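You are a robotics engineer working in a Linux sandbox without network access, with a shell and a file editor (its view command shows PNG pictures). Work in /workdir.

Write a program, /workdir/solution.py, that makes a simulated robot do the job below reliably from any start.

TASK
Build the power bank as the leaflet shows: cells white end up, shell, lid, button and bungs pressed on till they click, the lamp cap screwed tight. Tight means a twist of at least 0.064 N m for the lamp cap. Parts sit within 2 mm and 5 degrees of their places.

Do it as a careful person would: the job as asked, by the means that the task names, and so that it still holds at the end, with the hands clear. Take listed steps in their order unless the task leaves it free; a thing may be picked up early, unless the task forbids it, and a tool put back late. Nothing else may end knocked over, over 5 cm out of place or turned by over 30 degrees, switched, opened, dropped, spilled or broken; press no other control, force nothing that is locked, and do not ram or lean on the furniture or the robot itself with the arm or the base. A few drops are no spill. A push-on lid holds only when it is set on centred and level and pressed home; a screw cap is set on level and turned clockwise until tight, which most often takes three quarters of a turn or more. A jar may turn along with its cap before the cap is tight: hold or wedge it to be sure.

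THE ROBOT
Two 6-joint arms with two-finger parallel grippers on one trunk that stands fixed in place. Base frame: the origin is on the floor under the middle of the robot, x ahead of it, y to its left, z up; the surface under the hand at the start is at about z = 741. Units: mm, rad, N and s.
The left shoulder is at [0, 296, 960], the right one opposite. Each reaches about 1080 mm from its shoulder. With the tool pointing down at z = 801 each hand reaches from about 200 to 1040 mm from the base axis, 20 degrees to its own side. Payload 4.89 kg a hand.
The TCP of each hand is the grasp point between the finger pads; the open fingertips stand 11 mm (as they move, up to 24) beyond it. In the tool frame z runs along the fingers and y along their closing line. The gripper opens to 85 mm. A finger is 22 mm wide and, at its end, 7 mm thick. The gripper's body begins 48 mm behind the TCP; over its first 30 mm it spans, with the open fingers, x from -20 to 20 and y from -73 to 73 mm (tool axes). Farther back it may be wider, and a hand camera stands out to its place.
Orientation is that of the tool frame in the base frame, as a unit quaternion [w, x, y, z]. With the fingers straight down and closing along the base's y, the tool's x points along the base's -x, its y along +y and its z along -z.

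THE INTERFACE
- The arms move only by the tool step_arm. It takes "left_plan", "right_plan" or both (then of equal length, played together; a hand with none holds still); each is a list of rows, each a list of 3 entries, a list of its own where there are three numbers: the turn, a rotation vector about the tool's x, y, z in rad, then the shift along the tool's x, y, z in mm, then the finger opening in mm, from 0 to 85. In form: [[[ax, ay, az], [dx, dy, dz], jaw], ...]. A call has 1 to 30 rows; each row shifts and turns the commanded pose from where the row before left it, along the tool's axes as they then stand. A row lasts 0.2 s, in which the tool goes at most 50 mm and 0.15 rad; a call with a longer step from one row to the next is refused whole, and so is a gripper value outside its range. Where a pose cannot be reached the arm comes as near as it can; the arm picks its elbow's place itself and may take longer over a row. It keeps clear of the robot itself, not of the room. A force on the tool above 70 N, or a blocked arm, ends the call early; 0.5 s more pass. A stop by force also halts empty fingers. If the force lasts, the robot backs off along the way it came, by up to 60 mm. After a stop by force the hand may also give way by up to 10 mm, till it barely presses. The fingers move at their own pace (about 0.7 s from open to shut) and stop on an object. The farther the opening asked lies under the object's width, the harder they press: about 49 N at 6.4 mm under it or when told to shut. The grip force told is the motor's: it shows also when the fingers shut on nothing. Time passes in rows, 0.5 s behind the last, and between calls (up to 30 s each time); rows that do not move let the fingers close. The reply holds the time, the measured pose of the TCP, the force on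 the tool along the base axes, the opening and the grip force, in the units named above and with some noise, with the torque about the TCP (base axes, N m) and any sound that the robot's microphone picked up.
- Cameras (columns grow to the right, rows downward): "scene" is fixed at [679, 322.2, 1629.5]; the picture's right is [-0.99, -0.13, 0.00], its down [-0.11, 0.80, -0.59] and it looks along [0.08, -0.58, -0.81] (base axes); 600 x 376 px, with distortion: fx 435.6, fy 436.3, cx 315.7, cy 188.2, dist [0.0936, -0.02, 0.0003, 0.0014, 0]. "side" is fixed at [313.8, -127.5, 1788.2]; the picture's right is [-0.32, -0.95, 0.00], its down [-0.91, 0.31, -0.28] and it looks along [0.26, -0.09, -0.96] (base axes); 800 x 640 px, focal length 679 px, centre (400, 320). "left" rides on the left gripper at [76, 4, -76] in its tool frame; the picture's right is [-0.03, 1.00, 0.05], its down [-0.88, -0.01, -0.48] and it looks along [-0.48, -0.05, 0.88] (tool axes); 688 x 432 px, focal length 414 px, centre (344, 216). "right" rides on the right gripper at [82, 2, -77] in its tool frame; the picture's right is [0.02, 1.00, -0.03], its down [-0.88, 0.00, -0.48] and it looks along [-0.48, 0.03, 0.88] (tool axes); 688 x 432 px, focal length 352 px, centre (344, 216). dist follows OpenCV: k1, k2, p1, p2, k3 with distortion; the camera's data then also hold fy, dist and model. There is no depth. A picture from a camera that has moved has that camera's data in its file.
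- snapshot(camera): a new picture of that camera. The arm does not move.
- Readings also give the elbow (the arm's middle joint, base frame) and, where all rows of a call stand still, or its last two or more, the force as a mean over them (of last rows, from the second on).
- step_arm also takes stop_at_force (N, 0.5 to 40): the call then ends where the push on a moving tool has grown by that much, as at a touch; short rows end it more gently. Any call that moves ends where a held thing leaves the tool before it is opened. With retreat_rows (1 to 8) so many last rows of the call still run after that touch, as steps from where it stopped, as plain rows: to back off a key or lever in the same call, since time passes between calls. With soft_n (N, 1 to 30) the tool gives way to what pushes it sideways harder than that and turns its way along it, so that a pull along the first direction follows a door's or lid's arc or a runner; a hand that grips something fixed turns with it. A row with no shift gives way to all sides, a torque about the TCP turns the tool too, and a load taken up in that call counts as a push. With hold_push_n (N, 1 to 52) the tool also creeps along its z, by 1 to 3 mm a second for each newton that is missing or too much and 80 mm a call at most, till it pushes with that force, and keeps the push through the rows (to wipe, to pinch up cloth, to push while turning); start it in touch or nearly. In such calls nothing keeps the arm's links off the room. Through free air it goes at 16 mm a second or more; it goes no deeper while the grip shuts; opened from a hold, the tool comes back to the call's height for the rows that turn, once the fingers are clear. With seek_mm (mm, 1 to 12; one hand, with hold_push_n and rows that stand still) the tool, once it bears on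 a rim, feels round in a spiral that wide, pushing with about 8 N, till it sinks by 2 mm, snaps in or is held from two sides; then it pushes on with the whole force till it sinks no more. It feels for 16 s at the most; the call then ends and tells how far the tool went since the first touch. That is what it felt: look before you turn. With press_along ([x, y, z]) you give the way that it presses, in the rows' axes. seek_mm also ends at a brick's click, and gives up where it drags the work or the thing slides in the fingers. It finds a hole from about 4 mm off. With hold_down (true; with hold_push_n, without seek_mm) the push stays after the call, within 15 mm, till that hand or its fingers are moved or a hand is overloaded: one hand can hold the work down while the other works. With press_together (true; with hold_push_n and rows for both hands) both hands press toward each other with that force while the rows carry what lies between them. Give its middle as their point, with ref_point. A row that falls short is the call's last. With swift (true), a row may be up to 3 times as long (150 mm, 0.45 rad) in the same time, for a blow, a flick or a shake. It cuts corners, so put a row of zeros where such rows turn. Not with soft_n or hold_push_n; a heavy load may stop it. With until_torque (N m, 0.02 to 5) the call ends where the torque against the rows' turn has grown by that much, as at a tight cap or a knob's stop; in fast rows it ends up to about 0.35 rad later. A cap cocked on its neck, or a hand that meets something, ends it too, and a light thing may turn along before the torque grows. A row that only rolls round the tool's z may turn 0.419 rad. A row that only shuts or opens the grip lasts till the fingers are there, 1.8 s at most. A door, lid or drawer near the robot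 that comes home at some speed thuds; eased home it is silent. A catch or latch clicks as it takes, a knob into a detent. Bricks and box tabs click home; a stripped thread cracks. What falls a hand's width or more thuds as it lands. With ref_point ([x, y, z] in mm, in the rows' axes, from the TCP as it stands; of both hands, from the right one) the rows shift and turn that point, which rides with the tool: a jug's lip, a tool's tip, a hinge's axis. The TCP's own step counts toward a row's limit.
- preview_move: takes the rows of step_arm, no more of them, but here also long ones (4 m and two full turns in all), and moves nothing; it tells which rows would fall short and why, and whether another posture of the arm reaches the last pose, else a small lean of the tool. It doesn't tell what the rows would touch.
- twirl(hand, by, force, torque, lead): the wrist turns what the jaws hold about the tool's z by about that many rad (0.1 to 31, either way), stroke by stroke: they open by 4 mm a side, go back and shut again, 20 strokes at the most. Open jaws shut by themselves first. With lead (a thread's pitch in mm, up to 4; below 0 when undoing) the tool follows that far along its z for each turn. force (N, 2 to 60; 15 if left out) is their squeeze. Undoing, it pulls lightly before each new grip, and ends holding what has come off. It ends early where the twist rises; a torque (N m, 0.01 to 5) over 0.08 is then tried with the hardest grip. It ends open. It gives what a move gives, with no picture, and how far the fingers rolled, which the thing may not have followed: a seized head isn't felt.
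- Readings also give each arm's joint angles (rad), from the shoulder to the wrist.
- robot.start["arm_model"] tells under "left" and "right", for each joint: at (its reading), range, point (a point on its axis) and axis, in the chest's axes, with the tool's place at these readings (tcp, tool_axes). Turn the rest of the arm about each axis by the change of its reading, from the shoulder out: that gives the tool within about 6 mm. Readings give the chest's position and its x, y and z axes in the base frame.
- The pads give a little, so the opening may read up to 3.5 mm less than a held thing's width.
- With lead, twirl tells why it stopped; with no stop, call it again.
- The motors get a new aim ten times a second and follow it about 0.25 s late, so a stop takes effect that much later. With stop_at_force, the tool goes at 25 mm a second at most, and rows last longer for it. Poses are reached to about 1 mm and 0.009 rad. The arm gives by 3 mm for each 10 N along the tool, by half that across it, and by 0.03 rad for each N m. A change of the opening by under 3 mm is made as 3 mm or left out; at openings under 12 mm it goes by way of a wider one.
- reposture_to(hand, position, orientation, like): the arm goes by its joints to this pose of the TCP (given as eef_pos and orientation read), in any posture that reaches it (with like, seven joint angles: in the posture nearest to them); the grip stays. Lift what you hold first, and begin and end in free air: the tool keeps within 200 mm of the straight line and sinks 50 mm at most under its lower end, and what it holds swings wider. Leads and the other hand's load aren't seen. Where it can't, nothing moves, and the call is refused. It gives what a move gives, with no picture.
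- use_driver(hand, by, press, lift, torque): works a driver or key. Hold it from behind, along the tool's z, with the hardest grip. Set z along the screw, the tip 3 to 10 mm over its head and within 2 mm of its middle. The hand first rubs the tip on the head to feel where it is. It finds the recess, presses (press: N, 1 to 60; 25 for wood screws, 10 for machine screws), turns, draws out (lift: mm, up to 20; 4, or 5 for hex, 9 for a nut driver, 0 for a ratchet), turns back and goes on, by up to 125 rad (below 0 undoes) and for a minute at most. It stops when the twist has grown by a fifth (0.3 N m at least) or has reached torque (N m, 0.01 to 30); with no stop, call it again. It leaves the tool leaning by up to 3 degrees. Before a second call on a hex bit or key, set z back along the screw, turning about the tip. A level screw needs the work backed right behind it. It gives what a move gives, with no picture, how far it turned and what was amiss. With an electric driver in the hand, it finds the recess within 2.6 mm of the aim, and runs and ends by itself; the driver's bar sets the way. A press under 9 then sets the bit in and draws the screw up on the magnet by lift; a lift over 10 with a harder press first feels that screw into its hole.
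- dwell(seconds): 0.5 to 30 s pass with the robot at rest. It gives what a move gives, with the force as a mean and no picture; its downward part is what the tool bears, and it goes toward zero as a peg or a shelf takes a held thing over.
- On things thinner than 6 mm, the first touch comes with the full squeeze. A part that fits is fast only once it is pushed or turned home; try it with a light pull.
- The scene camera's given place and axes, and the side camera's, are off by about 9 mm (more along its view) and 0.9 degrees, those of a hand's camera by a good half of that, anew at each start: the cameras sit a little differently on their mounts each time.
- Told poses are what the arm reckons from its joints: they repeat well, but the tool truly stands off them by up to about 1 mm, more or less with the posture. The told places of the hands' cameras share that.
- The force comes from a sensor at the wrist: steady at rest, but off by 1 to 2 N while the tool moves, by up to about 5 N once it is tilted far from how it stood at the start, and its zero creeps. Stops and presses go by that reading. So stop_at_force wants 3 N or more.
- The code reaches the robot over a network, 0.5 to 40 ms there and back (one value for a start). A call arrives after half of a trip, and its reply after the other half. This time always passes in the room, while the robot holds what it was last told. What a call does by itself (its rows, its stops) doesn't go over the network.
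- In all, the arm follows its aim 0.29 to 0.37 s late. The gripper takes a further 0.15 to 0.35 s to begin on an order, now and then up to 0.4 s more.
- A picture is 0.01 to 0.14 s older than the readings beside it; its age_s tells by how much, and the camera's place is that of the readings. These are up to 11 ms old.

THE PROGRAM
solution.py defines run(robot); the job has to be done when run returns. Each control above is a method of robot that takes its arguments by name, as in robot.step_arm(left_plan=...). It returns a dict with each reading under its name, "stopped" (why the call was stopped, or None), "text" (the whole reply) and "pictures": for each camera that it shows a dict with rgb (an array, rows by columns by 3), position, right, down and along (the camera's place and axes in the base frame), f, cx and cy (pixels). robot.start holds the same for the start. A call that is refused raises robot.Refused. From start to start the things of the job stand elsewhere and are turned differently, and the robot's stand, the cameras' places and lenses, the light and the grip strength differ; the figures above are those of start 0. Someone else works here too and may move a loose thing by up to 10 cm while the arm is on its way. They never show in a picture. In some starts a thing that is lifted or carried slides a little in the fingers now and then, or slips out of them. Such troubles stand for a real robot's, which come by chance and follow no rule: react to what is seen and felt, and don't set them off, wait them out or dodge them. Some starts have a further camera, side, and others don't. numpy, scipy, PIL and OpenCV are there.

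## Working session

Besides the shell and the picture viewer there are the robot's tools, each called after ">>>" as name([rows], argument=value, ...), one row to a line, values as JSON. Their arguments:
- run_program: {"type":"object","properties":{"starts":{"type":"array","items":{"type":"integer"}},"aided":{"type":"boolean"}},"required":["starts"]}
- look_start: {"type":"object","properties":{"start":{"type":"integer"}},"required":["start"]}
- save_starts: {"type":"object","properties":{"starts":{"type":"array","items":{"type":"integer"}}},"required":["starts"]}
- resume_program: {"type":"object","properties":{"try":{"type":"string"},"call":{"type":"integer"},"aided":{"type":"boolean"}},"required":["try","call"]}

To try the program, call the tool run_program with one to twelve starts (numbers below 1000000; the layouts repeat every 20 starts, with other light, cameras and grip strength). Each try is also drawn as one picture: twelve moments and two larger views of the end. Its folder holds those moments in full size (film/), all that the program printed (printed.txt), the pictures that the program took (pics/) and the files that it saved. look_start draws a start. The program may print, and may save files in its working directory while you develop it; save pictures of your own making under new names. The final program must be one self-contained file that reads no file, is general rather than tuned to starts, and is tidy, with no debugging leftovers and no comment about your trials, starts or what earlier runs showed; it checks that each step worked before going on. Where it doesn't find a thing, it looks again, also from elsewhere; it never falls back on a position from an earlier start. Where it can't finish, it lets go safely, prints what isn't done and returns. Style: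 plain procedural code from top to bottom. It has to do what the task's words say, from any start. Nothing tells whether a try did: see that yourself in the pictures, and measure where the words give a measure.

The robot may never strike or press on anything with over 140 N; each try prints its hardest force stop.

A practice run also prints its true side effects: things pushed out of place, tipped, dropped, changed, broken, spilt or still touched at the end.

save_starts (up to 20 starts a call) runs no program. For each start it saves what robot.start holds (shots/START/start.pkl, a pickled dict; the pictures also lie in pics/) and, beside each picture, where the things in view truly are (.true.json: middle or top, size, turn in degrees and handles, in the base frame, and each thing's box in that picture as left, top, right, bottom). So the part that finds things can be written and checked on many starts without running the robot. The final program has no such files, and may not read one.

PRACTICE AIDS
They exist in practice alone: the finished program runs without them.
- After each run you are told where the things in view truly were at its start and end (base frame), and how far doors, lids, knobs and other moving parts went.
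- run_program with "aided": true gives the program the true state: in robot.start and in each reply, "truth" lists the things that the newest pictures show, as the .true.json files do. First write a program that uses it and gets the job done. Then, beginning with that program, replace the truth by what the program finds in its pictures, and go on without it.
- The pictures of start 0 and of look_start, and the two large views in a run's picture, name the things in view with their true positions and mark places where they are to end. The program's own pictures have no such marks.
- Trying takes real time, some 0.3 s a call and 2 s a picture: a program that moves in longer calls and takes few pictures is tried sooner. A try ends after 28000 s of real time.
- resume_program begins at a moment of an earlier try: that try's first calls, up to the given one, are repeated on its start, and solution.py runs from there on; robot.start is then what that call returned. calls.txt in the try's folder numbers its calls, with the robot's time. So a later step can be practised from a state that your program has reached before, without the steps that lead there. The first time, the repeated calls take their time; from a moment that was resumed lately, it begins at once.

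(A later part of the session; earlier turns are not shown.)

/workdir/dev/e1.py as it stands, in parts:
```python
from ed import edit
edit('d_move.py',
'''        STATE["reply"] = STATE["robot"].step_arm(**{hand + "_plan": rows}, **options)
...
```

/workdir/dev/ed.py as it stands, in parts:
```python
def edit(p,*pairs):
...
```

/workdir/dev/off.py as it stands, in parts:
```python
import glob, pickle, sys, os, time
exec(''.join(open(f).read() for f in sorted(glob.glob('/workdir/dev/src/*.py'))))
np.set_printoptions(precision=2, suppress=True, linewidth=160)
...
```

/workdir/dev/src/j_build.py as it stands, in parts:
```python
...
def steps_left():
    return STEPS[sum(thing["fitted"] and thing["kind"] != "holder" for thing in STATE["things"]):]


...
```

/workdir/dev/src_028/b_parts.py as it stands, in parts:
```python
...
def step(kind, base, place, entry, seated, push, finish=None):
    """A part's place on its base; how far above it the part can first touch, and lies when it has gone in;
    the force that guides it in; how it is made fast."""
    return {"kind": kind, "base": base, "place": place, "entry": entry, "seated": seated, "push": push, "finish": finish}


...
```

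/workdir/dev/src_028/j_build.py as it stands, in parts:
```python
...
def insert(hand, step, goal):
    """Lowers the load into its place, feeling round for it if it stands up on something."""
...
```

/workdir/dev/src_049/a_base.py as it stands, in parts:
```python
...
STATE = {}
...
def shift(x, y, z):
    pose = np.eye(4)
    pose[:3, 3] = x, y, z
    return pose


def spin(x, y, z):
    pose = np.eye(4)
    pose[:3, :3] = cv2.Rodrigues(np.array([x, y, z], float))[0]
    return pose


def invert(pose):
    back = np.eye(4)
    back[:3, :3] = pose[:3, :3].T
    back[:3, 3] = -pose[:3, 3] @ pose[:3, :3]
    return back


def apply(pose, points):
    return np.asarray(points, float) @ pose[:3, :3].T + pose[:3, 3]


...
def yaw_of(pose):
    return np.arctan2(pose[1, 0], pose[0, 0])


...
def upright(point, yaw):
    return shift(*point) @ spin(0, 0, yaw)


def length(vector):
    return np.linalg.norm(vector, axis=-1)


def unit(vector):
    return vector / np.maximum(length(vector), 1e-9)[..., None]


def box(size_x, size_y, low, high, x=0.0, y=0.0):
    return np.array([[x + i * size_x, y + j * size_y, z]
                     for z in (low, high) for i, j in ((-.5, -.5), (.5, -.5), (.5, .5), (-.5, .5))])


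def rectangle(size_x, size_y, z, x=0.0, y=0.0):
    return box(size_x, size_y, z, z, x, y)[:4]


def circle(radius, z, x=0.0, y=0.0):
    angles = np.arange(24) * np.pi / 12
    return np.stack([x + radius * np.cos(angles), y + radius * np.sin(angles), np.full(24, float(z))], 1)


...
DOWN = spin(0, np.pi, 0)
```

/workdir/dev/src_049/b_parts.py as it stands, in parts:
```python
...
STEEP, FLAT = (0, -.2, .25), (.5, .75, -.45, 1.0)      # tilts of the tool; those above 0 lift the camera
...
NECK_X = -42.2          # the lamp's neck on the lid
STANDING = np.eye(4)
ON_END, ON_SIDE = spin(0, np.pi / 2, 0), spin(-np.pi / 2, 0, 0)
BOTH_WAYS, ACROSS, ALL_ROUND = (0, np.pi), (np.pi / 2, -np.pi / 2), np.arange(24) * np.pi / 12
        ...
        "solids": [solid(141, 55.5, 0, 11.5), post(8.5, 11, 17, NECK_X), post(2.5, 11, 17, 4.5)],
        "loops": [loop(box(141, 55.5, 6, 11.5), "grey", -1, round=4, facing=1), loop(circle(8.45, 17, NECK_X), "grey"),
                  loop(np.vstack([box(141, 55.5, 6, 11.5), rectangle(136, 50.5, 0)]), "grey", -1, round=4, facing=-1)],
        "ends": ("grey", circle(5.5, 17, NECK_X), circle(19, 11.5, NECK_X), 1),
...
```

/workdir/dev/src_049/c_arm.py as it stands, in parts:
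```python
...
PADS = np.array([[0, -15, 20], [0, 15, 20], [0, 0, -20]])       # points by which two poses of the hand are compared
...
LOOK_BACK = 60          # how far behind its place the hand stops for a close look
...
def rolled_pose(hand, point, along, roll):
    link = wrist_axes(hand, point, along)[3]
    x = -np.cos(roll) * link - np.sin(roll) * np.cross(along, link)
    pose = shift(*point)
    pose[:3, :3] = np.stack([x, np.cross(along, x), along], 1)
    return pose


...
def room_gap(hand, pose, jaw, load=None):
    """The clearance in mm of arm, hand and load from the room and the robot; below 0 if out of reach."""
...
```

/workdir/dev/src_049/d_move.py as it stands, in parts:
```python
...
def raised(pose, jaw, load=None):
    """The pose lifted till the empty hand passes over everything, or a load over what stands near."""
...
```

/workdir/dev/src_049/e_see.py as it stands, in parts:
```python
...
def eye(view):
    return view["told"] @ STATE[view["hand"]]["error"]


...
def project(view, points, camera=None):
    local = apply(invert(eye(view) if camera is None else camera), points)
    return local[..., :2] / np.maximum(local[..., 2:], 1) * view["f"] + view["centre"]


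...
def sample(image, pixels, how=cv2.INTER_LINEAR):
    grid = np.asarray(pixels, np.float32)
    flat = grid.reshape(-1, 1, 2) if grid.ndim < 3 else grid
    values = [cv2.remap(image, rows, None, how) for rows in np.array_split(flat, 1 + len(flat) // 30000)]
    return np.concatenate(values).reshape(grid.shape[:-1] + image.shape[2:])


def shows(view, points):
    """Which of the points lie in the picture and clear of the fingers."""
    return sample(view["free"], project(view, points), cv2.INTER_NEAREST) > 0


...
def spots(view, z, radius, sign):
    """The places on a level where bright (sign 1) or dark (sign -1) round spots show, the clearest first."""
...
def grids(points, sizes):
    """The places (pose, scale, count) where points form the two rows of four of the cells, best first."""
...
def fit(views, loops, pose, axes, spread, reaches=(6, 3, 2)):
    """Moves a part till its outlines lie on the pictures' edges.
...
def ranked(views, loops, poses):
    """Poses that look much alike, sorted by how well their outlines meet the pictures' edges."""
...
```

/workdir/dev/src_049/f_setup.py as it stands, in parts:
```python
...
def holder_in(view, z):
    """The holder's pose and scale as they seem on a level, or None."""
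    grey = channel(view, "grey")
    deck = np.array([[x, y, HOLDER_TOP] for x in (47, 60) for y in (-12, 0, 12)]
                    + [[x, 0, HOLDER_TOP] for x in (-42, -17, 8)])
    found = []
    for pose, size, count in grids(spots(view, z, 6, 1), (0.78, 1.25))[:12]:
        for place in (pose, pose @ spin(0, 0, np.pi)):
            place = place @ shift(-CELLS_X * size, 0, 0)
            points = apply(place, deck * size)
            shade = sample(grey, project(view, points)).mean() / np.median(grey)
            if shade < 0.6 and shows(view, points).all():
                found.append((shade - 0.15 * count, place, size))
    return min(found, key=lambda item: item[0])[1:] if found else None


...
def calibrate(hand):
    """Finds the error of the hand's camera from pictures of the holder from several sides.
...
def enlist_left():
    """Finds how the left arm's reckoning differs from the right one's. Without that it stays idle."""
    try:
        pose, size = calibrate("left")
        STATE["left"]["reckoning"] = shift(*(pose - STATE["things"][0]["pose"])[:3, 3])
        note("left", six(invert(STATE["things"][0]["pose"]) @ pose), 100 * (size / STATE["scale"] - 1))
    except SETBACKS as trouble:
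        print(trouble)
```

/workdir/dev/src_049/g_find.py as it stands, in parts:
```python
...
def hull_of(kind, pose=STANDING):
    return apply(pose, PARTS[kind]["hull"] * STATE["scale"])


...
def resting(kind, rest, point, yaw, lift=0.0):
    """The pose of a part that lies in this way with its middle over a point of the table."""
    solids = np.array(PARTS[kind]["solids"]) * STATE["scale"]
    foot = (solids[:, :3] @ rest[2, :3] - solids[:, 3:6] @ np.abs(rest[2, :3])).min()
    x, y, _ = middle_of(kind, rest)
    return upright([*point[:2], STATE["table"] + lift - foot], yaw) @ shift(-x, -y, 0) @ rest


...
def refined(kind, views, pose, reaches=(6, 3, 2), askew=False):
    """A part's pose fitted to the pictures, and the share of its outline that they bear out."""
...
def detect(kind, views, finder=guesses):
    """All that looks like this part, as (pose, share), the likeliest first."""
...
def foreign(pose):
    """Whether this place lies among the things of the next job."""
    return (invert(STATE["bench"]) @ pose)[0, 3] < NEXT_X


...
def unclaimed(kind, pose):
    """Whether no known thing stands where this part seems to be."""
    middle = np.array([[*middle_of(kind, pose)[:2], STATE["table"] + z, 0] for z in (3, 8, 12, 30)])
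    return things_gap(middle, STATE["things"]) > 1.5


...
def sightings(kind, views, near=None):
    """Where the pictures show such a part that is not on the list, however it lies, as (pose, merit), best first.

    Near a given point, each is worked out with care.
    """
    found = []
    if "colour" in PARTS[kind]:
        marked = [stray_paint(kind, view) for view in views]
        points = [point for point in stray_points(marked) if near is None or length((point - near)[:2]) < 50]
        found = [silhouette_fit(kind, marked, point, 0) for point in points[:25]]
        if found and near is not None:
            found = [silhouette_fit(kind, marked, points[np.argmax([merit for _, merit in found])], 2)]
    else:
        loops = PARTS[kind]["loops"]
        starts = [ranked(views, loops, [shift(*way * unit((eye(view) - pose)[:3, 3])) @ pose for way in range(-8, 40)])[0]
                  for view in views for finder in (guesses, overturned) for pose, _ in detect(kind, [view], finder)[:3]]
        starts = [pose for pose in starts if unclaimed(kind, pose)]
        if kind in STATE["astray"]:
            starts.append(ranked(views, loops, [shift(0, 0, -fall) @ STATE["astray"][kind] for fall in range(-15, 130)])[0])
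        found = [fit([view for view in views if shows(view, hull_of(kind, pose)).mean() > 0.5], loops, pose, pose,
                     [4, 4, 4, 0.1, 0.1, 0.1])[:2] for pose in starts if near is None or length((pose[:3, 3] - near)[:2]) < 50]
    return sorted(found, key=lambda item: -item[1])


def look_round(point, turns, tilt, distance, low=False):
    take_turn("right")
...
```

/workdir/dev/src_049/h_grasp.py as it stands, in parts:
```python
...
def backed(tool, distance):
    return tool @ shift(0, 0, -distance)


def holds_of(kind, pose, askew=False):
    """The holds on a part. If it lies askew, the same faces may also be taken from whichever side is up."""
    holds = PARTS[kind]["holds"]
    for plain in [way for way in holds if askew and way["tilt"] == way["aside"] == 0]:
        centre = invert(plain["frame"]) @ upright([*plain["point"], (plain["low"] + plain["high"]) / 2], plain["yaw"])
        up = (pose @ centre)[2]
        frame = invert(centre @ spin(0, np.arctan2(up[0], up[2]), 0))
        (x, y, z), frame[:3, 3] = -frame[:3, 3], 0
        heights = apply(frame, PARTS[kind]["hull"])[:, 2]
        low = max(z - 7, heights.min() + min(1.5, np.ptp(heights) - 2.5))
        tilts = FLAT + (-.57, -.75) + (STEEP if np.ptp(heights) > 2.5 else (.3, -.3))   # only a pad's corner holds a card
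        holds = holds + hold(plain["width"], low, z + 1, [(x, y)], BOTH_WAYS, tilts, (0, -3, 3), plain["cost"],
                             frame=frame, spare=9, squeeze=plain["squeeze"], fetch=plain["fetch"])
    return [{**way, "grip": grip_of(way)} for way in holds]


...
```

```bash
cd /workdir/dev; cat src/i_*.py src/j_*.py; cat hook.py
```

```text
# ---------------------------------------------------------------- picking up and setting down

def close_looks(hand, hover):
    """Two pictures of what lies before the hand at this pose: one from the side, then one from there."""
    high = backed(hover, (raised(hover, 85) - hover)[2, 3] / -hover[2, 2])
    views = []
    for roll in sorted((1.3, -1.3, 0.7, -0.7), key=lambda roll: (-abs(roll), abs(roll_of(hand, hover) + roll))):
        side = raised(high @ spin(0, 0, roll), 85)
        if not views and room_gap(hand, side, 85) > 8:
            travel(hand, side, 85)
            views.append(snap(hand))
    travel(hand, hover, 85)
    return views + [snap(hand)]


def take_aim(thing, way):
    """Has a close look at a thing. Returns the tool's pose for the planned hold on it."""
    kind, hand = thing["kind"], way["hand"]
    take_turn(hand)
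    views = close_looks(hand, backed(way["take"], LOOK_BACK))
    pose, _ = refined(kind, views, thing["pose"], (10, 5, 3, 2), thing["askew"])
    share = refined(kind, views[-1:], pose, (2,), thing["askew"])[1]
    note(kind, hand, way["hold"]["tilt"], way["hold"]["aside"], "cost", way["cost"], "share", share, six(invert(thing["pose"]) @ pose), "z", pose[2, 3] - STATE["table"])
    if share < (0.2 if thing["askew"] else 0.55 if kind in SMALL and thing["share"] < 1 else 0.35):
        forget(thing)
        lose(kind, thing["pose"], "is not where it was seen")
    pose = squared(kind, pose) if thing["askew"] else pose
    take = pose @ invert(thing["pose"]) @ way["take"]
    thing["pose"] = pose
    take_stock(views)
    if length(apply(take, PADS) - apply(way["take"], PADS)).mean() > 6:
        raise Trouble(f"the {kind} lies otherwise than it seemed")
    return take


def pick_up(thing, way):
    """Takes a thing in the planned way and lifts it."""
    kind, hand, hold = thing["kind"], way["hand"], way["hold"]
    take = take_aim(thing, way)
    width = hold["width"] * STATE["scale"]
    set_jaw(hand, jaw_for(hold))
    thin = hand_gap(take, width, []) < 3
    if settle(hand, backed(take, 30)) or glide(hand, shift(0, 0, 3 * thin) @ take, 4, stop_at_force=6):
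        mishap = "could not be reached, as the fingers met something"
    elif not thing["askew"] and noted("last look", refined(kind, [snap(hand)], thing["pose"], (3, 2), kind in CARDS)[1]) < 0.18:
        mishap = "is no longer between the fingers"
    else:
        if thin and glide(hand, shift(0, 0, -8) @ take, 0.8, stop_at_force=4):
            glide(hand, shift(0, 0, -6) @ STATE[hand]["aim"], 2)
        set_jaw(hand, width - hold["squeeze"])
        note("grip", opening(hand) - width, STATE["reply"][hand + "_force"])
        mishap = None if grips(hand, hold) and -3.5 < opening(hand) - width < 2.5 else "was not gripped as it should be"
    if mishap:
        STATE["snags"].append(take)
        set_jaw(hand, jaw_for(hold))
        glide(hand, backed(take, LOOK_BACK), 9)
        forget(thing)
        lose(kind, thing["pose"], mishap)
    if thin:
        take[2, 3] = told(hand)[2, 3]
    miss = invert(told(hand)) @ take
    STATE[hand]["load"] = {
        "kind": kind, "hold": hold, "down": down_in_hand(hand), "askew": thing["askew"],
        "origin": take @ invert(hold["grip"]), "balls": np.insert(hull_of(kind), 3, 2.0, axis=1),
        "grip": shift(miss[0, 3], 0, miss[2, 3]) @ spin(0, rotation_vector(miss)[1], 0) @ invert(hold["grip"])}
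    forget(thing)
    glide(hand, shift(0, 0, 25) @ take, 5)


def down_in_hand(hand):
    """The angle from the fingers' direction to straight down."""
    return np.arctan2(*-STATE[hand]["aim"][2, [0, 2]])


def look_in_hand(hand, bumped):
    """Measures how far the load has slid between the pads and, if it may have been bumped, how far it has turned."""
    load = STATE[hand]["load"]
    kind, grip, card = load["kind"], load["grip"], load["kind"] in CARDS
    view, loops = {**snap(hand), "told": STATE[hand]["mount"]}, held_loops(kind)
    pivot = shift(*apply(grip, 2 * middle_of(kind, STANDING))) if card else shift(0, 0, tip_depth(opening(hand)) - 8)
    downs = np.linspace(load["down"], down_in_hand(hand), 1 + int(15 * abs(load["down"] - down_in_hand(hand))))
    swung = [pivot @ spin(0, turn, 0) @ invert(pivot) @ grip for turn in (np.arange(-0.1, 0.101, 0.01) if card else [0])]
    axes, aside = pivot @ spin(0, downs.mean(), 0), 2.0 * (len(downs) > 1)
    slid, best = grip, 0.0
    for ways, doubt in ((np.arange(-2, 2.1, 0.5), 0), (np.arange(-14 * bumped, 20, 0.5), 0.08)):
        start = ranked([view], loops, [shift(*apply(spin(0, down, 0), [0, 0, way])) @ pose
                                       for way in ways for down in downs for pose in swung])[0]
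        pose, share, _, _ = fit([view], loops, start, axes, [aside, 0.3, 3, 0.003, 0.05 * card, 0.003], (4, 2, 2))
        if share - doubt > best:
            slid, best = pose, share
    turned, share, _, _ = fit([view], loops, slid, axes, [3, 0, 3, 0, 0.1, 0], (12, 6, 3, 2))
    if bumped and share > max(best + 0.25, 0.55) and kind not in SMALL:
        slid = turned
    sights = unit(hull_of(kind, grip) - eye(view)[:3, 3])
    if card or length(np.cross(sights, hull_of(kind, slid) - hull_of(kind, grip))).max() > 1.7:
        load["grip"] = slid
    note("in hand", best, share, six(invert(axes) @ slid @ invert(grip) @ axes)[[0, 1, 2, 4]], "" if load["grip"] is grip or card else "SLID")


def holding_at(hand, pose):
    """The tool's pose that brings the load to this pose."""
    return pose @ invert(STATE[hand]["load"]["grip"])


def height_over(hand, goal):
    return (told_load(hand) - goal)[2, 3] / STATE["scale"]


def press(hand, forces):
    """Pushes straight down, harder and harder till a sound is heard, and eases off.

    The hand gives way sideways, since a slanting push would pry the case off the holder.
    """
    zero, heard, pushing = np.array(STATE["reply"][hand + "_force"]), len(STATE["sounds"]), 0
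    for force in forces + (3,):
        if len(STATE["sounds"]) == heard or force < pushing:
            aim = STATE[hand]["aim"]
            inward = unit((STATE[hand]["base"] - aim[:3, 3]) * [1, 1, 0])
            aside = SPLAY * (force - pushing) * inward + GIVE * (STATE["reply"][hand + "_force"] - zero) * [1, 1, 0]
            follow(hand, [shift(*aside * min(row / 3, 1)) @ aim for row in range(1, 7)],
                   hold_push_n=force, press_along=(-aim[2, :3]).tolist())
            pushing = force
            note("press", force, STATE["reply"][hand + "_force"], (told(hand) - aim)[:3, 3], STATE["sounds"])


def lower(hand, goal, step):
    """Lowers the load to a goal, feeling round for it if it stands up on something. Tells whether it went in."""
    entry = step["entry"] * STATE["scale"] + 3
    STATE["sounds"] = []
    for tried, (x, y) in enumerate(PROBES):
        if tried:
            glide(hand, shift(0, 0, max(8, goal[2, 3] + entry + 3 - told_load(hand)[2, 3])) @ STATE[hand]["aim"], 5)
        if x == y == 0:
            travel(hand, raised(holding_at(hand, goal), STATE[hand]["jaw"], load_balls(hand)))
            look_in_hand(hand, tried > 0)
        put = holding_at(hand, goal)
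        across = unit(put[:3, 1] * [1, 1, 0])
        put = shift(*x * np.cross(across, [0, 0, -1]) + y * across) @ put
        settle(hand, shift(0, 0, entry) @ put)
        glide(hand, shift(0, 0, -8) @ put, 1.2, stop_at_force=step["push"])
        note("down", x, y, height_over(hand, goal), STATE["reply"].get("heard"))
        if STATE["sounds"] or height_over(hand, goal) < step["seated"]:
            return True
    return False


def let_go(hand):
    """Opens the fingers and draws them off the load."""
    load, STATE[hand]["load"] = STATE[hand]["load"], None
    set_jaw(hand, jaw_for(load["hold"]))
    glide(hand, backed(STATE[hand]["aim"], 45), 9)


def set_down(hand, goal):
    """Leaves the load at a place. A part that lay askew may settle otherwise, and is looked at anew."""
    kind, askew = STATE[hand]["load"]["kind"], STATE[hand]["load"]["askew"]
    down = lower(hand, goal, stage(kind, None, 20, 5, 4))
    let_go(hand)
    if down and not askew:
        add_loose(kind, goal, fetched=True)
    else:
        STATE["astray"][kind] = goal


def releases(kind, place):
    """The poses from which a part settles into this place when it is let go, each with a cost."""
    poses = [(shift(0, 0, lift) @ place, lift) for lift in ((0, 4, 8) if kind in SMALL else (0,))]
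    for lean in PARTS[kind].get("leans", ()) if tilt_of(place) < 0.1 else ():
        edge = shift(np.sign(lean) * hull_of(kind)[:, 0].max(), 0, 0)
        poses.append((place @ edge @ spin(0, lean, 0) @ invert(edge), 10 * abs(lean)))
    return poses


def free_places(thing):
    """Poses for a thing where a fresh picture shows bare table before the holder, each with a cost."""
    kind, bench = thing["kind"], STATE["bench"]
    take_turn("right")
    view = look_at("right", apply(bench, [-60, -210, 0]), yaw_of(bench) + np.pi / 2, 0.25, 440)
    if view is None:
        return []
    image = np.log(cv2.GaussianBlur(view["rgb"], (0, 0), 1.2) + 25)
    bare = np.float32(cv2.morphologyEx(image, cv2.MORPH_GRADIENT, np.ones((3, 3))).max(2) < 0.06)
    paint(view, padded(thing, 6), bare, 1)
    for other in STATE["things"]:
        if other is not thing:
            paint(view, padded(other, 0), bare, 0)
    x, y = np.meshgrid(np.arange(-460, 360, 2), np.arange(FRONT_Y, 0, 2))
    ground = apply(bench, np.stack([x, y, 0 * x], -1))
    clutter = 1 - sample(bare * view["free"], project(view, ground))
    rests = PARTS[kind]["rests"][:None if thing["askew"] or tilt_of(thing["pose"]) > 0.5 else 1]
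    places = []
    for rest in rests:
        for yaw in (0,) if PARTS[kind]["turns"] is ALL_ROUND and not thing["askew"] else ALL_ROUND[::2]:
            outline = apply(spin(0, 0, yaw), rectangle(*np.ptp(hull_of(kind, rest), axis=0)[:2] + 48, 0))
            foot = cv2.fillConvexPoly(np.zeros((131, 131), np.float32), np.int32(outline[:, :2] / 2 + 65.5), 1)
            costs = 200 * cv2.filter2D(clutter, -1, foot / foot.sum()) + np.hypot(x + 80, y + 200) / 200
            costs[(y + outline[:, 1].min() < FRONT_Y + 30) | (abs(x + 50) > 270)] = np.inf
            for _ in range(4):
                best = np.unravel_index(costs.argmin(), costs.shape)
                if costs[best] < 15:
                    places.append((resting(kind, rest, ground[best], yaw_of(bench) + yaw), costs[best]))
                costs[np.hypot(x - x[best], y - y[best]) < 70] = np.inf
    note("free", len(places), np.sort([cost for _, cost in places])[:12:3])
    return sorted(places, key=lambda place: place[1])


def fetch(thing):
    """Stands a thing on a free place, or else lays it so that this can be done next. Tells whether a hand got at it."""
    places = free_places(thing)
    goals = [[(pose, cost + more) for pose, more in releases(thing["kind"], place)[:None if thing["askew"] else 1]]
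             for place, cost in places]
    standing = [goal for group in goals if tilt_of(group[0][0]) < 0.1 for goal in group]
    lying = [group for group in goals if tilt_of(group[0][0]) >= 0.1]
    way = plan(thing, standing, True)
    for group in lying:
        if way is None or way["cost"] > 40:
            halfway = plan(thing, group, True)
            if halfway and halfway["cost"] < 25 and plan(thing, standing, True, group[0][0]):
                way = halfway
    way = way or plan(thing, sum(lying, []), True)
    if way:
        pick_up(thing, way)
        set_down(way["hand"], way["goal"])
    return way is not None


# ---------------------------------------------------------------- building

def goal_of(step):
    return fitted("holder")[0]["pose"] @ shift(*np.multiply(step["place"], STATE["scale"]))


def sits_at(pose, goal):
    return np.abs(pose - goal)[:3, 3].max() < 4 and tilt_of(pose) < 0.12


def inspect(hand, kind, goal):
    """The pose in which the part is seen at its goal, or None if it is not."""
    views = close_looks(hand, backed(STATE[hand]["aim"], 25))
    loops = held_loops(kind)[kind == "cell":]
    if kind in CARDS:
        start = ranked(views, loops, [goal @ spin(0, lean, 0) for lean in np.arange(-0.07, 0.071, 0.005)])[0]
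        pose, share, _, _ = fit(views, loops, start, goal, [0.3, 1, 2, 0, 0.03, 0.02])
    else:
        pose, share, _, _ = fit(views, loops, goal, goal, [2, 2, 2, 0, 0, 0.03])
    note("SEEN", kind, share, six(invert(goal) @ pose))
    return pose if share > 0.3 and sits_at(pose, goal) else None


def clicks():
    """How many more parts were heard to snap home than to pop off."""
    return len(STATE["sounds"]) - 2 * STATE["sounds"].count("pop")


def push_on(hand, kind, pose):
    """Pushes on a part's top with the fingertips."""
    hold = holds_of(kind, pose)[0]
    jaw = hold["width"] * STATE["scale"] - 8
    _, tool = access(hand, kind, pose, hold, STATE["things"])
    if tool is not None:
        tool[2, 3] = pose[2, 3] + hold["high"] * STATE["scale"] + tip_depth(jaw)
        travel(hand, backed(tool, 40), jaw)
        settle(hand, backed(tool, 12))
        glide(hand, backed(tool, -5), 1.2, stop_at_force=5)
        press(hand, PUSHES)
        glide(hand, backed(tool, 40), 9)


def reseat_case(hand, wanted):
    """Presses the lid down again if something popped, and fewer clicks than wanted have made up for it."""
    for lid in fitted("lid"):
        if "pop" in STATE["sounds"] and clicks() < wanted:
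            push_on(hand, "lid", lid["pose"])


def click_home(hand, kind, goal):
    """Presses the load on and lets go. If it has not clicked by then, the fingertips push on its top."""
    if clicks() < 1:
        press(hand, PUSHES[:-2])
    note("in", height_over(hand, goal))
    let_go(hand)
    for _ in range(2):
        reseat_case(hand, 1)
        if clicks() < 1:
            push_on(hand, kind, goal)
    reseat_case(hand, 1)
    if clicks() < 1:
        pose = inspect(hand, kind, goal)
        if pose is None or (pose - goal)[2, 3] > 1:
            lose(kind, goal, "did not click")
        print(f"the {kind} is seen to be down in its place, though no click was heard")


def twirl(hand, angle):
    """Turns the cap. Tells whether the wrist felt it go tight."""
    command(hand, "twirl", hand=hand, by=angle, force=25, torque=TWIST, lead=float(PITCH * np.sign(angle)))
    resync(hand)
    note("twirl", STATE["reply"]["fingers rolled"], STATE["reply"]["stopped"], STATE["sounds"])
    return "torque asked" in str(STATE["reply"]["stopped"])


def screw_home(hand, goal):
    """Turns the cap from its place on the neck till it is tight and is seen to be down on the lid."""
    load, STATE[hand]["load"] = STATE[hand]["load"], None
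    pose, home = goal, goal @ shift(0, 0, -THREAD * STATE["scale"])
    tight = False
    for _ in range(4):
        tool = shift(0, 0, (pose - goal)[2, 3]) @ goal @ load["hold"]["grip"]
        if length((told(hand) - tool)[:3, 3]) > 3:
            set_jaw(hand, jaw_for(load["hold"]))
            settle(hand, backed(tool, 20))
            glide(hand, tool, 4, stop_at_force=6)
        if tight:
            twirl(hand, -5.0)       # it went tight too soon, so it is turned back to find the thread
        tight = twirl(hand, 30.0)
        glide(hand, backed(STATE[hand]["aim"], 45), 9, jaw_for(load["hold"]))
        reseat_case(hand, 0)
        pose = inspect(hand, "cap", shift(0, 0, 1) @ home)
        if pose is None:
            lose("cap", goal, "does not sit on its neck")
        if tight and (pose - home)[2, 3] < 1.4:
            return
    raise Stuck("the cap does not get tight")


def choose(kind, goal):
    """The loose part that is best to take, and the way to take it straight to the goal, if there is one."""
    if not loose(kind):
        search(kind)
    if not loose(kind):
        raise Stuck(f"no loose {kind} is to be seen")
    likely = sorted(loose(kind), key=lambda thing: -thing["share"])[:PARTS[kind]["count"] - len(fitted(kind))]
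    options = [(plan(thing, [(goal, 0)]), thing) for thing in likely]
    way, thing = min(options, key=lambda option: (not sits_at(option[1]["pose"], goal), option[1]["askew"],
                                                  option[0]["cost"] if option[0] else np.inf))
    return thing, way


def make_way(thing):
    """Moves a loose part that keeps the hands from this one. Tells whether there was such a part."""
    middle = np.array([[*middle_of(thing["kind"], thing["pose"]), 70]])
    near = [other for kind in PARTS if kind not in CARDS for other in loose(kind)
            if other is not thing and things_gap(middle, [other]) < 0]
    return any(fetch(other) for other in sorted(near, key=lambda other: things_gap(middle, [other])))


def fit_part(step):
    """One go at a step. Tells whether the part is now in place, not just brought nearer."""
    kind, goal = step["kind"], goal_of(step)
    thing, way = choose(kind, goal)
    if sits_at(thing["pose"], goal) and not step["finish"]:
        thing["fitted"] = True
        return True
    awkward = way is None or kind not in CARDS and (thing["askew"] or way["cost"] > 7 and not thing["fetched"])
    if awkward and fetch(thing):
        return False
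    if way is None and make_way(thing):
        return False
    if way is None:
        forget(thing)
        lose(kind, thing["pose"], "lies where no hand gets at it")
    hand, goal = way["hand"], STATE[way["hand"]]["reckoning"] @ way["goal"]
    pick_up(thing, way)
    if not lower(hand, goal, step):
        raise Trouble(f"the {kind} does not go in")
    if step["finish"] == "screw":
        screw_home(hand, goal)
    elif step["finish"] == "click":
        click_home(hand, kind, goal)
        inspect(hand, kind, goal)  #DEV
    else:
        let_go(hand)
        if inspect(hand, kind, goal) is None:
            lose(kind, goal, "is not seen in its place")
    STATE["things"].append({"kind": kind, "pose": way["goal"], "fitted": True})
    return True


def make_room():
    """Moves a part that the growing power bank would hem in. Tells whether there is none left."""
    case = [{"kind": step["kind"], "pose": goal_of(step)} for step in STEPS if step["finish"]]
    for thing in [thing for kind in SMALL + ("spacer", "plate", "lid") for thing in loose(kind)]:
        if things_gap(np.array([[*thing["pose"][:3, 3], 70]]), case) < 0:
            way = plan(thing, [(thing["pose"], 0)], True, among=STATE["things"] + case)
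            if (way is None or way["cost"] > 12) and not thing["fetched"] and fetch(thing):
                return False
    return True


def clear_hand(hand):
    """Puts back what the hand still holds, and draws it up."""
    arm = STATE[hand]
    if arm["load"]:
        glide(hand, raised(arm["aim"], arm["jaw"], load_balls(hand)), 5)
        set_down(hand, arm["load"]["origin"])
    if raised(arm["aim"], arm["jaw"])[2, 3] > arm["aim"][2, 3] + 1:
        glide(hand, raised(arm["aim"], arm["jaw"]), 15)


def persist(action, *arguments):
    """Has go after go at something, tidying up in between. Tells whether it got done."""
    for hand in OTHER:
        STATE[hand]["shy"] = 0
    for attempt in range(GOES):
        try:
            for hand in OTHER if attempt else []:
                clear_hand(hand)
            mark()
            for kind in list(STATE["astray"]):
                search(kind)
            if action(*arguments):
                return True
        except SETBACKS as trouble:
            print(trouble)
            note("TROUBLE", repr(trouble), STATE["reply"]["stopped"], STATE["reply"].get("heard"))
    return False


def steps_left():
    return STEPS[sum(thing["fitted"] and thing["kind"] != "holder" for thing in STATE["things"]):]


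def retire(hand):
    """Leaves the hand empty and out of the way. A load that cannot be put back is set down where it is."""
    for attempt in range(2):
        try:
            if attempt and STATE[hand]["load"]:
                glide(hand, shift(0, 0, STATE["table"] - told(hand)[2, 3]) @ STATE[hand]["aim"], 3, stop_at_force=4)
                let_go(hand)
            clear_hand(hand)
            return park(hand)
        except (*SETBACKS, Stuck) as trouble:
            print(trouble)


def run(robot):
    STATE.clear()
    STATE.update(robot=robot, reply=robot.start, table=741.0, scale=1.0, things=[], astray={}, stands=[], snags=[],
                 sounds=[], knocks=0, surveys=0)
    for hand in OTHER:
        STATE[hand] = read_arm(robot.start, hand)
        note_parked(hand)
    try:
        for hand in OTHER:
            park(hand)
        find_holder()
        find_parts()
        enlist_left()
        persist(make_room)
        for step in STEPS:
            if not persist(fit_part, step):
                raise Stuck(f"the {step['kind']} could not be fitted")
    except (*SETBACKS, Stuck) as trouble:
        print(trouble)
    for hand in OTHER:
        retire(hand)
    print("not done: " + ", ".join(step["kind"] for step in steps_left()) if steps_left() else "the power bank is built")


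import pickle as _pickle, time as _time
np.set_printoptions(precision=2, suppress=True, linewidth=160)
_C = {"call": 0, "truth": None}
class _Spy:
    def __init__(self, robot):
        self._robot, self.start, self.Refused = robot, robot.start, robot.Refused
    def __getattr__(self, name):
        def call(**k):
            r = getattr(self._robot, name)(**k)
            _C["call"] += 1
            _C["truth"] = r.get("truth")
            if name == "snapshot":
                _C["raw"] = r["pictures"][k["camera"]]["rgb"]
            else:
                with open("log.txt", "a") as f:
                    h = "left" if "left_plan" in k or k.get("hand") == "left" else "right"
                    extra = [l for l in r["text"].split("\n") if not l.startswith(("time_s", "left_", "right_", "chest")) and "joints allow" not in l]
                    print(_C["call"], name[:5], h[0], {a: b for a, b in k.items() if "plan" not in a} or "", r["time_s"], r[h + "_eef_pos"], "F", r[h + "_force"], "M", r[h + "_moment"], "o", r[h + "_opening"], r[h + "_grasp_force"], " | ".join(extra), file=f)
            return r
        return call
def _state():
    state = {k: v for k, v in STATE.items() if k not in ("robot", "reply")}
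    state["reply"] = {k: v for k, v in STATE["reply"].items() if k not in ("pictures", "arm_model")}
    for h in ("left", "right"):
        if state[h]["load"]:
            state[h] = {**state[h], "load": {k: v for k, v in state[h]["load"].items() if k != "view"}}
    return state
_snap = snap
def snap(hand):
    view = _snap(hand)
    raw = {k: view[k] for k in ("hand", "told", "f", "centre", "jaw")}
    raw["png"] = cv2.imencode(".png", _C["raw"])[1]
    import inspect as _i
    tag = "/".join(f.function for f in _i.stack(0)[1:4])
    _pickle.dump({"view": raw, "state": _state(), "truth": _C["truth"], "tag": tag}, open("v%04d.pkl" % _C["call"], "wb"))
    return view
def mark(name=""):
    _pickle.dump(_state(), open("s%04d.pkl" % _C["call"], "wb"))
def note(*a):
    with open("notes.txt", "a") as f:
        print(_C["call"], *[round(float(x), 2) if isinstance(x, (float, np.floating)) else x for x in a], file=f)
def noted(name, value):
    note(name, value); return value
def six(pose):
    return np.r_[pose[:3, 3], np.degrees(rotation_vector(pose))].round(1)
def patch_state():
    if "bench" in STATE: STATE.setdefault("next leaflet", (STATE["bench"] @ EASEL, (-1100, 0, -150), (-490, 330, 0)))
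    for k, v in dict(knocks=0, snags=[], astray={}, surveys=1).items(): STATE.setdefault(k, v)
    STATE["right"].setdefault("reckoning", np.eye(4))
    if STATE["left"].get("calibrated"): STATE["left"].setdefault("reckoning", np.eye(4))
    for h in OTHER: STATE[h].setdefault("shy", 0); STATE[h].setdefault("trail", [])
    for t in STATE["things"]: t.setdefault("askew", False); t.setdefault("fetched", False)
def build():
    try:
        for step in steps_left()[:globals().get("_STEPS")]:
            if not persist(fit_part, step): break
    except (Trouble, Stuck) as trouble:
        print(trouble)
    for hand in OTHER:
        retire(hand)
    print("left:", len(steps_left()))
_run = run
def run(robot):
    spy = _Spy(robot)
    if "_RESUME" in globals():
        _C["call"] = _RESUME[0]
        STATE.update(_pickle.loads(_RESUME[1]), robot=spy)
        if "right_eef_pos" in robot.start:
            STATE["reply"] = robot.start
        patch_state()
        return globals().get("resumed", build)()
    return _run(spy)
```

```bash
cd /workdir/dev; cat > final.py <<'EOF'
# builds ../solution.py without the dev lines, and lints it
import glob, re, ast
text = "".join(open(f).read() for f in sorted(glob.glob("/workdir/dev/src/*.py")))
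lines = [l for l in text.split("\n") if not re.match(r"\s*(note|mark)\(", l) and "#DEV" not in l]
text = "\n".join(lines)
text = re.sub(r'noted\("[^"]*", (.*)\) (<|>)', r"\1 \2", text).rstrip() + "\n"
open("/workdir/solution.py", "w").write(text)
tree = ast.parse(text)
for i, l in enumerate(text.split("\n"), 1):
    if len(l) > 120: print("long", i, len(l))
    if l != l.rstrip(): print("trailing", i)
import builtins
top = set()
for n in tree.body:
    if isinstance(n, (ast.FunctionDef, ast.ClassDef)): top.add(n.name)
    elif isinstance(n, (ast.Import, ast.ImportFrom)): top |= {a.asname or a.name for a in n.names}
    elif isinstance(n, ast.Assign):
        for t in n.targets: top |= {m.id for m in ast.walk(t) if isinstance(m, ast.Name)}
used = {m.id for m in ast.walk(tree) if isinstance(m, ast.Name) and isinstance(m.ctx, ast.Load)}
print("unused top:", top - used)
for f in tree.body:
    if isinstance(f, ast.FunctionDef):
        st = {m.id for m in ast.walk(f) if isinstance(m, ast.Name) and isinstance(m.ctx, ast.Store)} | {a.arg for a in ast.walk(f) if isinstance(a, ast.arg)}
        st |= {m.name for m in ast.walk(f) if isinstance(m, (ast.FunctionDef, ast.ExceptHandler)) and m is not f and m.name}
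        ld = {m.id for m in ast.walk(f) if isinstance(m, ast.Name) and isinstance(m.ctx, ast.Load)}
        if st - ld - {"_"}: print("unused in", f.name, st - ld - {"_"})
        und = ld - st - top - set(dir(builtins))
        if und: print("UNDEFINED in", f.name, und)
        if st & top: print("shadows in", f.name, st & top)
print(len(text.split("\n")), "lines")
EOF
python3 final.py; grep -n "noted\|note(\|six(\|mark(" ../solution.py
```

```text
long 176 124
long 190 125
long 231 122
long 251 124
long 549 123
long 1044 122
long 1051 123
long 1061 126
long 1107 124
long 1149 122
long 1246 128
long 1303 122
long 1307 124
long 1309 127
long 1345 122
long 1415 122
long 1422 125
long 1430 122
long 1431 123
long 1541 121
long 1906 121
unused top: {'run'}
unused in arm_balls {'ahead'}
shadows in grips {'hold'}
shadows in outline_samples {'loop'}
shadows in fit {'loop'}
shadows in ranked {'loop'}
shadows in holder_in {'shade'}
unused in enlist_left {'size'}
shadows in grip_of {'hold'}
shadows in jaw_for {'hold'}
shadows in access {'hold'}
shadows in plan {'hold'}
shadows in pick_up {'hold'}
shadows in push_on {'hold'}
1907 lines
```

View /workdir/start0/pics/000_side.png

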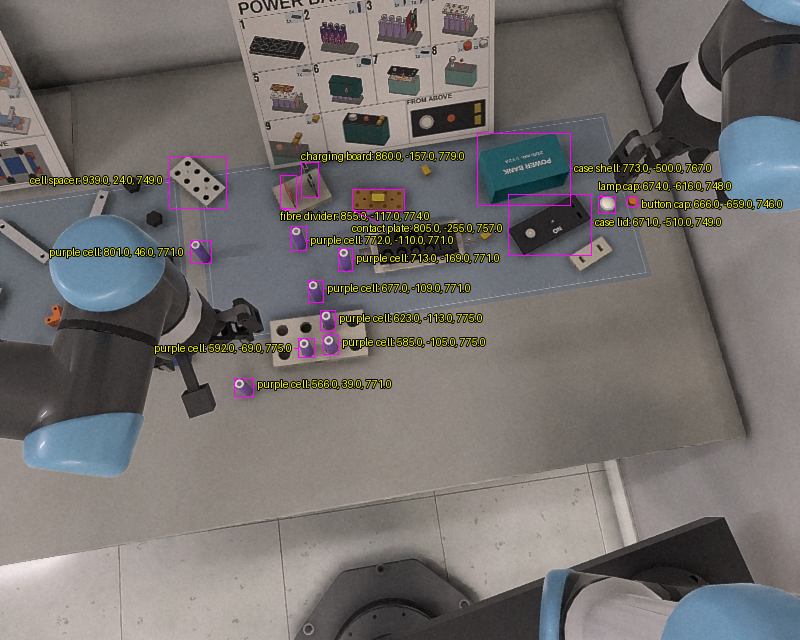

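```bash
cd /workdir/dev; cp -r src src_050; cat ed.py; for n in 176 190 231 251 549 1044 1051 1061 1107 1149 1246 1303 1307 1309 1345 1415 1422 1430 1431 1541 1906; do sed -n "${n}p" ../solution.py; done; grep -n "[^_a-z]hold(\|[^_a-z]loop(" src/*.py | grep -v "^src/b_"
```

```text
def edit(p,*pairs):
    s=open('/workdir/dev/src/'+p).read()
    for a,b in zip(pairs[::2],pairs[1::2]):
        if isinstance(a,tuple):
            i=s.index(a[0]); j=s.index(a[1],i) if a[1] else len(s); s=s[:i]+b+s[j:]
        else:
            assert s.count(a)==1,(a,s.count(a)); s=s.replace(a,b)
    open('/workdir/dev/src/'+p,'w').write(s)
        "holds": hold(55, 6, 11.5, yaws=BOTH_WAYS) + hold(55, 4, 11.5, [(-40, 0), (40, 0)], BOTH_WAYS, cost=3, fetch=True)},
        "loops": [loop(box(91.3, 39.7, 0, 1.7), "warm", round=4), loop(box(21.6, 13.7, 2, 9.9), "lemon", round=2, facing=1)],
        "holds": hold(14.8, 3, 9.6, tilts=STEEP) + hold(14.8, 2, 7.6, tilts=STEEP + FLAT, asides=(0, -5, 5), fetch=True)},
PROBES = ((0, 0), (0, 0), (0, 1), (0, -1), (1, 0), (-1, 0), (0, 0), (1, 1), (-1, -1), (1, -1), (-1, 1), (2.2, 0), (-2.2, 0),
            hubs += [[rolled_pose(hand, point, *turn) for turn in turns] for turns in ([level], [ends[0], level, ends[1]])]
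            poses = [upright([*point[:2], table], yaw) @ shift(-NECK_X * scale, 0, 0) for yaw in np.arange(0, 6.28, 0.03)]
        for pose, _, _ in grids(spots(view, table + 5 + 10 * scale, 5.4 * scale, -1), (0.93 * scale, 1.07 * scale))[:12:4]:
    return [resting(kind, DOWN, pose[:3, 3], yaw_of(pose)) for pose, _, _ in grids(points, (0.9 * scale, 1.1 * scale))[:12:4]]
                    found.append(refined(kind, [v for v in views if v is view or shows(v, hull_of(kind, pose)).mean() > .6],
    STATE["things"].append({"kind": kind, "pose": pose, "share": share, "fitted": False, "askew": False, "fetched": False,
              for rest in (STANDING, ON_END, ON_SIDE) for flip in (STANDING, spin(np.pi, 0, 0) if rest is not ON_END else DOWN)]
        starts = [ranked(views, loops, [shift(*way * unit((eye(view) - pose)[:3, 3])) @ pose for way in range(-8, 40)])[0]
            starts.append(ranked(views, loops, [shift(0, 0, -fall) @ STATE["astray"][kind] for fall in range(-15, 130)])[0])
                     [4, 4, 4, 0.1, 0.1, 0.1])[:2] for pose in starts if near is None or length((pose[:3, 3] - near)[:2]) < 50]
        for pose, merit in sorted(sightings(kind, views)[:4] + standing[:3], key=lambda item: foreign(item[0]) - item[1]):
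        tilts = FLAT + (-.57, -.75) + (STEEP if np.ptp(heights) > 2.5 else (.3, -.3))   # only a pad's corner holds a card
    """The best way to have this hold on a part at this pose, as (cost, tool pose); the cost is infinite if there is none."""
        cost += sum(6 / (1 + (length(apply(snag, PADS) - apply(tool, PADS)).mean() / 12) ** 2) for snag in STATE["snags"])
        room = cost < best[0] and min(room_gap(hand, place, jaw) for place in (tool, raised(backed(tool, LOOK_BACK), jaw)))
    swung = [pivot @ spin(0, turn, 0) @ invert(pivot) @ grip for turn in (np.arange(-0.1, 0.101, 0.01) if card else [0])]
    print("not done: " + ", ".join(step["kind"] for step in steps_left()) if steps_left() else "the power bank is built")
src/g_find.py:206:        return [loop(rectangle(420, 297, 0, 0, 148.5) * size / STATE["scale"], "grey")]
src/h_grasp.py:41:        holds = holds + hold(plain["width"], low, z + 1, [(x, y)], BOTH_WAYS, tilts, (0, -3, 3), plain["cost"],
```

```bash
cd /workdir/dev; sed -i -E 's/([^_a-z])hold\(/\1pinch(/g; s/([^_a-z])loop\(/\1trace(/g' src/*.py
cat > /tmp/e.py <<'EOF'
import sys; sys.path.insert(0,'/workdir/dev')
from ed import edit
edit('b_parts.py',
'''pinch(55, 6, 11.5, yaws=BOTH_WAYS) + pinch(55, 4''', '''pinch(55, 6, 11.5, yaws=BOTH_WAYS)
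        + pinch(55, 4''',
'''"warm", round=4), trace(box(21.6''', '''"warm", round=4),
                  trace(box(21.6''',
'''pinch(14.8, 3, 9.6, tilts=STEEP) + pinch''', '''pinch(14.8, 3, 9.6, tilts=STEEP)
        + pinch''',
'''(1, -1), (-1, 1), (2.2, 0), (-2.2, 0),
          (0, 2.2), (0, -2.2))''', '''(1, -1), (-1, 1),
          (2.2, 0), (-2.2, 0), (0, 2.2), (0, -2.2))''',
'''round=4, facing=1), trace(circle(8.45''', '''round=4, facing=1),
                  trace(circle(8.45''',
'''trace(np.vstack([box(141, 55.5, 6, 11.5), rectangle(136, 50.5, 0)]), "grey", -1, round=4, facing=-1)],''',
'''trace(np.r_[box(141, 55.5, 6, 11.5), rectangle(136, 50.5, 0)], "grey", -1, round=4, facing=-1)],''')
edit('d_move.py',
'''            hubs += [[rolled_pose(hand, point, *turn) for turn in turns] for turns in ([level], [ends[0], level, ends[1]])]''',
'''            for turns in ([level], [ends[0], level, ends[1]]):
                hubs.append([rolled_pose(hand, point, *turn) for turn in turns])''')
edit('f_setup.py',
'''            shade = sample(grey, project(view, points)).mean() / np.median(grey)
            if shade < 0.6 and shows(view, points).all():
                found.append((shade - 0.15 * count, place, size))''',
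'''            brightness = sample(grey, project(view, points)).mean() / np.median(grey)
            if brightness < 0.6 and shows(view, points).all():
                found.append((brightness - 0.15 * count, place, size))''',
'''        pose, size = calibrate("left")''', '''        pose, _ = calibrate("left")''',
''', 100 * (size / STATE["scale"] - 1))''', ')')
edit('g_find.py',
'''            poses = [upright([*point[:2], table], yaw) @ shift(-NECK_X * scale, 0, 0) for yaw in np.arange(0, 6.28, 0.03)]''',
'''            poses = [upright([*point[:2], table], yaw) @ shift(-NECK_X * scale, 0, 0)
                     for yaw in np.arange(0, 2 * np.pi, 0.03)]''',
'''        for pose, _, _ in grids(spots(view, table + 5 + 10 * scale, 5.4 * scale, -1), (0.93 * scale, 1.07 * scale))[:12:4]:''',
'''        holes = spots(view, table + 5 + 10 * scale, 5.4 * scale, -1)
        for pose, _, _ in grids(holes, (0.93 * scale, 1.07 * scale))[:12:4]:''',
'''    return [resting(kind, DOWN, pose[:3, 3], yaw_of(pose)) for pose, _, _ in grids(points, (0.9 * scale, 1.1 * scale))[:12:4]]''',
'''    return [resting(kind, DOWN, pose[:3, 3], yaw_of(pose))
            for pose, _, _ in grids(points, (0.9 * scale, 1.1 * scale))[:12:4]]''',
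'''                    found.append(refined(kind, [v for v in views if v is view or shows(v, hull_of(kind, pose)).mean() > .6],
                                         pose, (5, 3, 2)))''',
'''                    witnesses = [one for one in views if one is view or shows(one, hull_of(kind, pose)).mean() > 0.6]
                    found.append(refined(kind, witnesses, pose, (5, 3, 2)))''',
'''"share": share, "fitted": False, "askew": False, "fetched": False,
                            **more})''', '''"share": share,
                            "fitted": False, "askew": False, "fetched": False, **more})''',
'''              for rest in (STANDING, ON_END, ON_SIDE) for flip in (STANDING, spin(np.pi, 0, 0) if rest is not ON_END else DOWN)]''',
'''              for rest in (STANDING, ON_END, ON_SIDE)
              for flip in (STANDING, DOWN if rest is ON_END else spin(np.pi, 0, 0))]''',
('''        starts = [ranked(views, loops, [shift(*way''', '''    return sorted(found, key=lambda item: -item[1])


def look_round'''),
'''        rays = [[shift(*way * unit((eye(view) - pose)[:3, 3])) @ pose for way in range(-8, 40)]
                for view in views for finder in (guesses, overturned) for pose, _ in detect(kind, [view], finder)[:3]]
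        starts = [pose for pose in (ranked(views, loops, ray)[0] for ray in rays) if unclaimed(kind, pose)]
        if kind in STATE["astray"]:
            falls = [shift(0, 0, -fall) @ STATE["astray"][kind] for fall in range(-15, 130)]
            starts.append(ranked(views, loops, falls)[0])
        for pose in starts:
            if near is None or length((pose[:3, 3] - near)[:2]) < 50:
                witnesses = [view for view in views if shows(view, hull_of(kind, pose)).mean() > 0.5]
                found.append(fit(witnesses, loops, pose, pose, [4, 4, 4, 0.1, 0.1, 0.1])[:2])
''',
'''        for pose, merit in sorted(sightings(kind, views)[:4] + standing[:3], key=lambda item: foreign(item[0]) - item[1]):''',
'''        leads = sightings(kind, views)[:4] + standing[:3]
        for pose, merit in sorted(leads, key=lambda item: foreign(item[0]) - item[1]):''')
edit('h_grasp.py',
'''        tilts = FLAT + (-.57, -.75) + (STEEP if np.ptp(heights) > 2.5 else (.3, -.3))   # only a pad's corner holds a card''',
'''        steep = STEEP if np.ptp(heights) > 2.5 else (.3, -.3)       # only a pad's corner holds a flat card
        tilts = FLAT + (-.57, -.75) + steep''',
'''
                             frame=frame, spare=9''', '''
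                              frame=frame, spare=9''',
'''"""The best way to have this hold on a part at this pose, as (cost, tool pose); the cost is infinite if there is none."""''',
'''"""The best way to have this hold on a part at this pose, as (cost, tool pose), or (infinity, None)."""''',
'''        cost += sum(6 / (1 + (length(apply(snag, PADS) - apply(tool, PADS)).mean() / 12) ** 2) for snag in STATE["snags"])
        room = cost < best[0] and min(room_gap(hand, place, jaw) for place in (tool, raised(backed(tool, LOOK_BACK), jaw)))
''',
'''        cost += sum(6 / (1 + (pads_apart(snag, tool) / 12) ** 2) for snag in STATE["snags"])
        if cost >= best[0]:
            continue
        room = min(room_gap(hand, place, jaw) for place in (tool, raised(backed(tool, LOOK_BACK), jaw)))
''',
'''def holds_of(''', '''def pads_apart(tool, other):
    return length(apply(tool, PADS) - apply(other, PADS)).mean()


def holds_of(''')
edit('i_carry.py',
'''length(apply(take, PADS) - apply(way["take"], PADS)).mean() > 6''', '''pads_apart(take, way["take"]) > 6''',
'''    swung = [pivot @ spin(0, turn, 0) @ invert(pivot) @ grip for turn in (np.arange(-0.1, 0.101, 0.01) if card else [0])]''',
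'''    swings = np.arange(-0.1, 0.101, 0.01) if card else [0]
    swung = [pivot @ spin(0, swing, 0) @ invert(pivot) @ grip for swing in swings]''')
edit('j_build.py',
'''    print("not done: " + ", ".join(step["kind"] for step in steps_left()) if steps_left() else "the power bank is built")''',
'''    undone = [step["kind"] for step in steps_left()]
    print("not fitted: " + ", ".join(undone) if undone else "the power bank is built")''')
EOF
python3 /tmp/e.py && python3 final.py
```

```text
unused top: {'run'}
unused in arm_balls {'ahead'}
1929 lines
```

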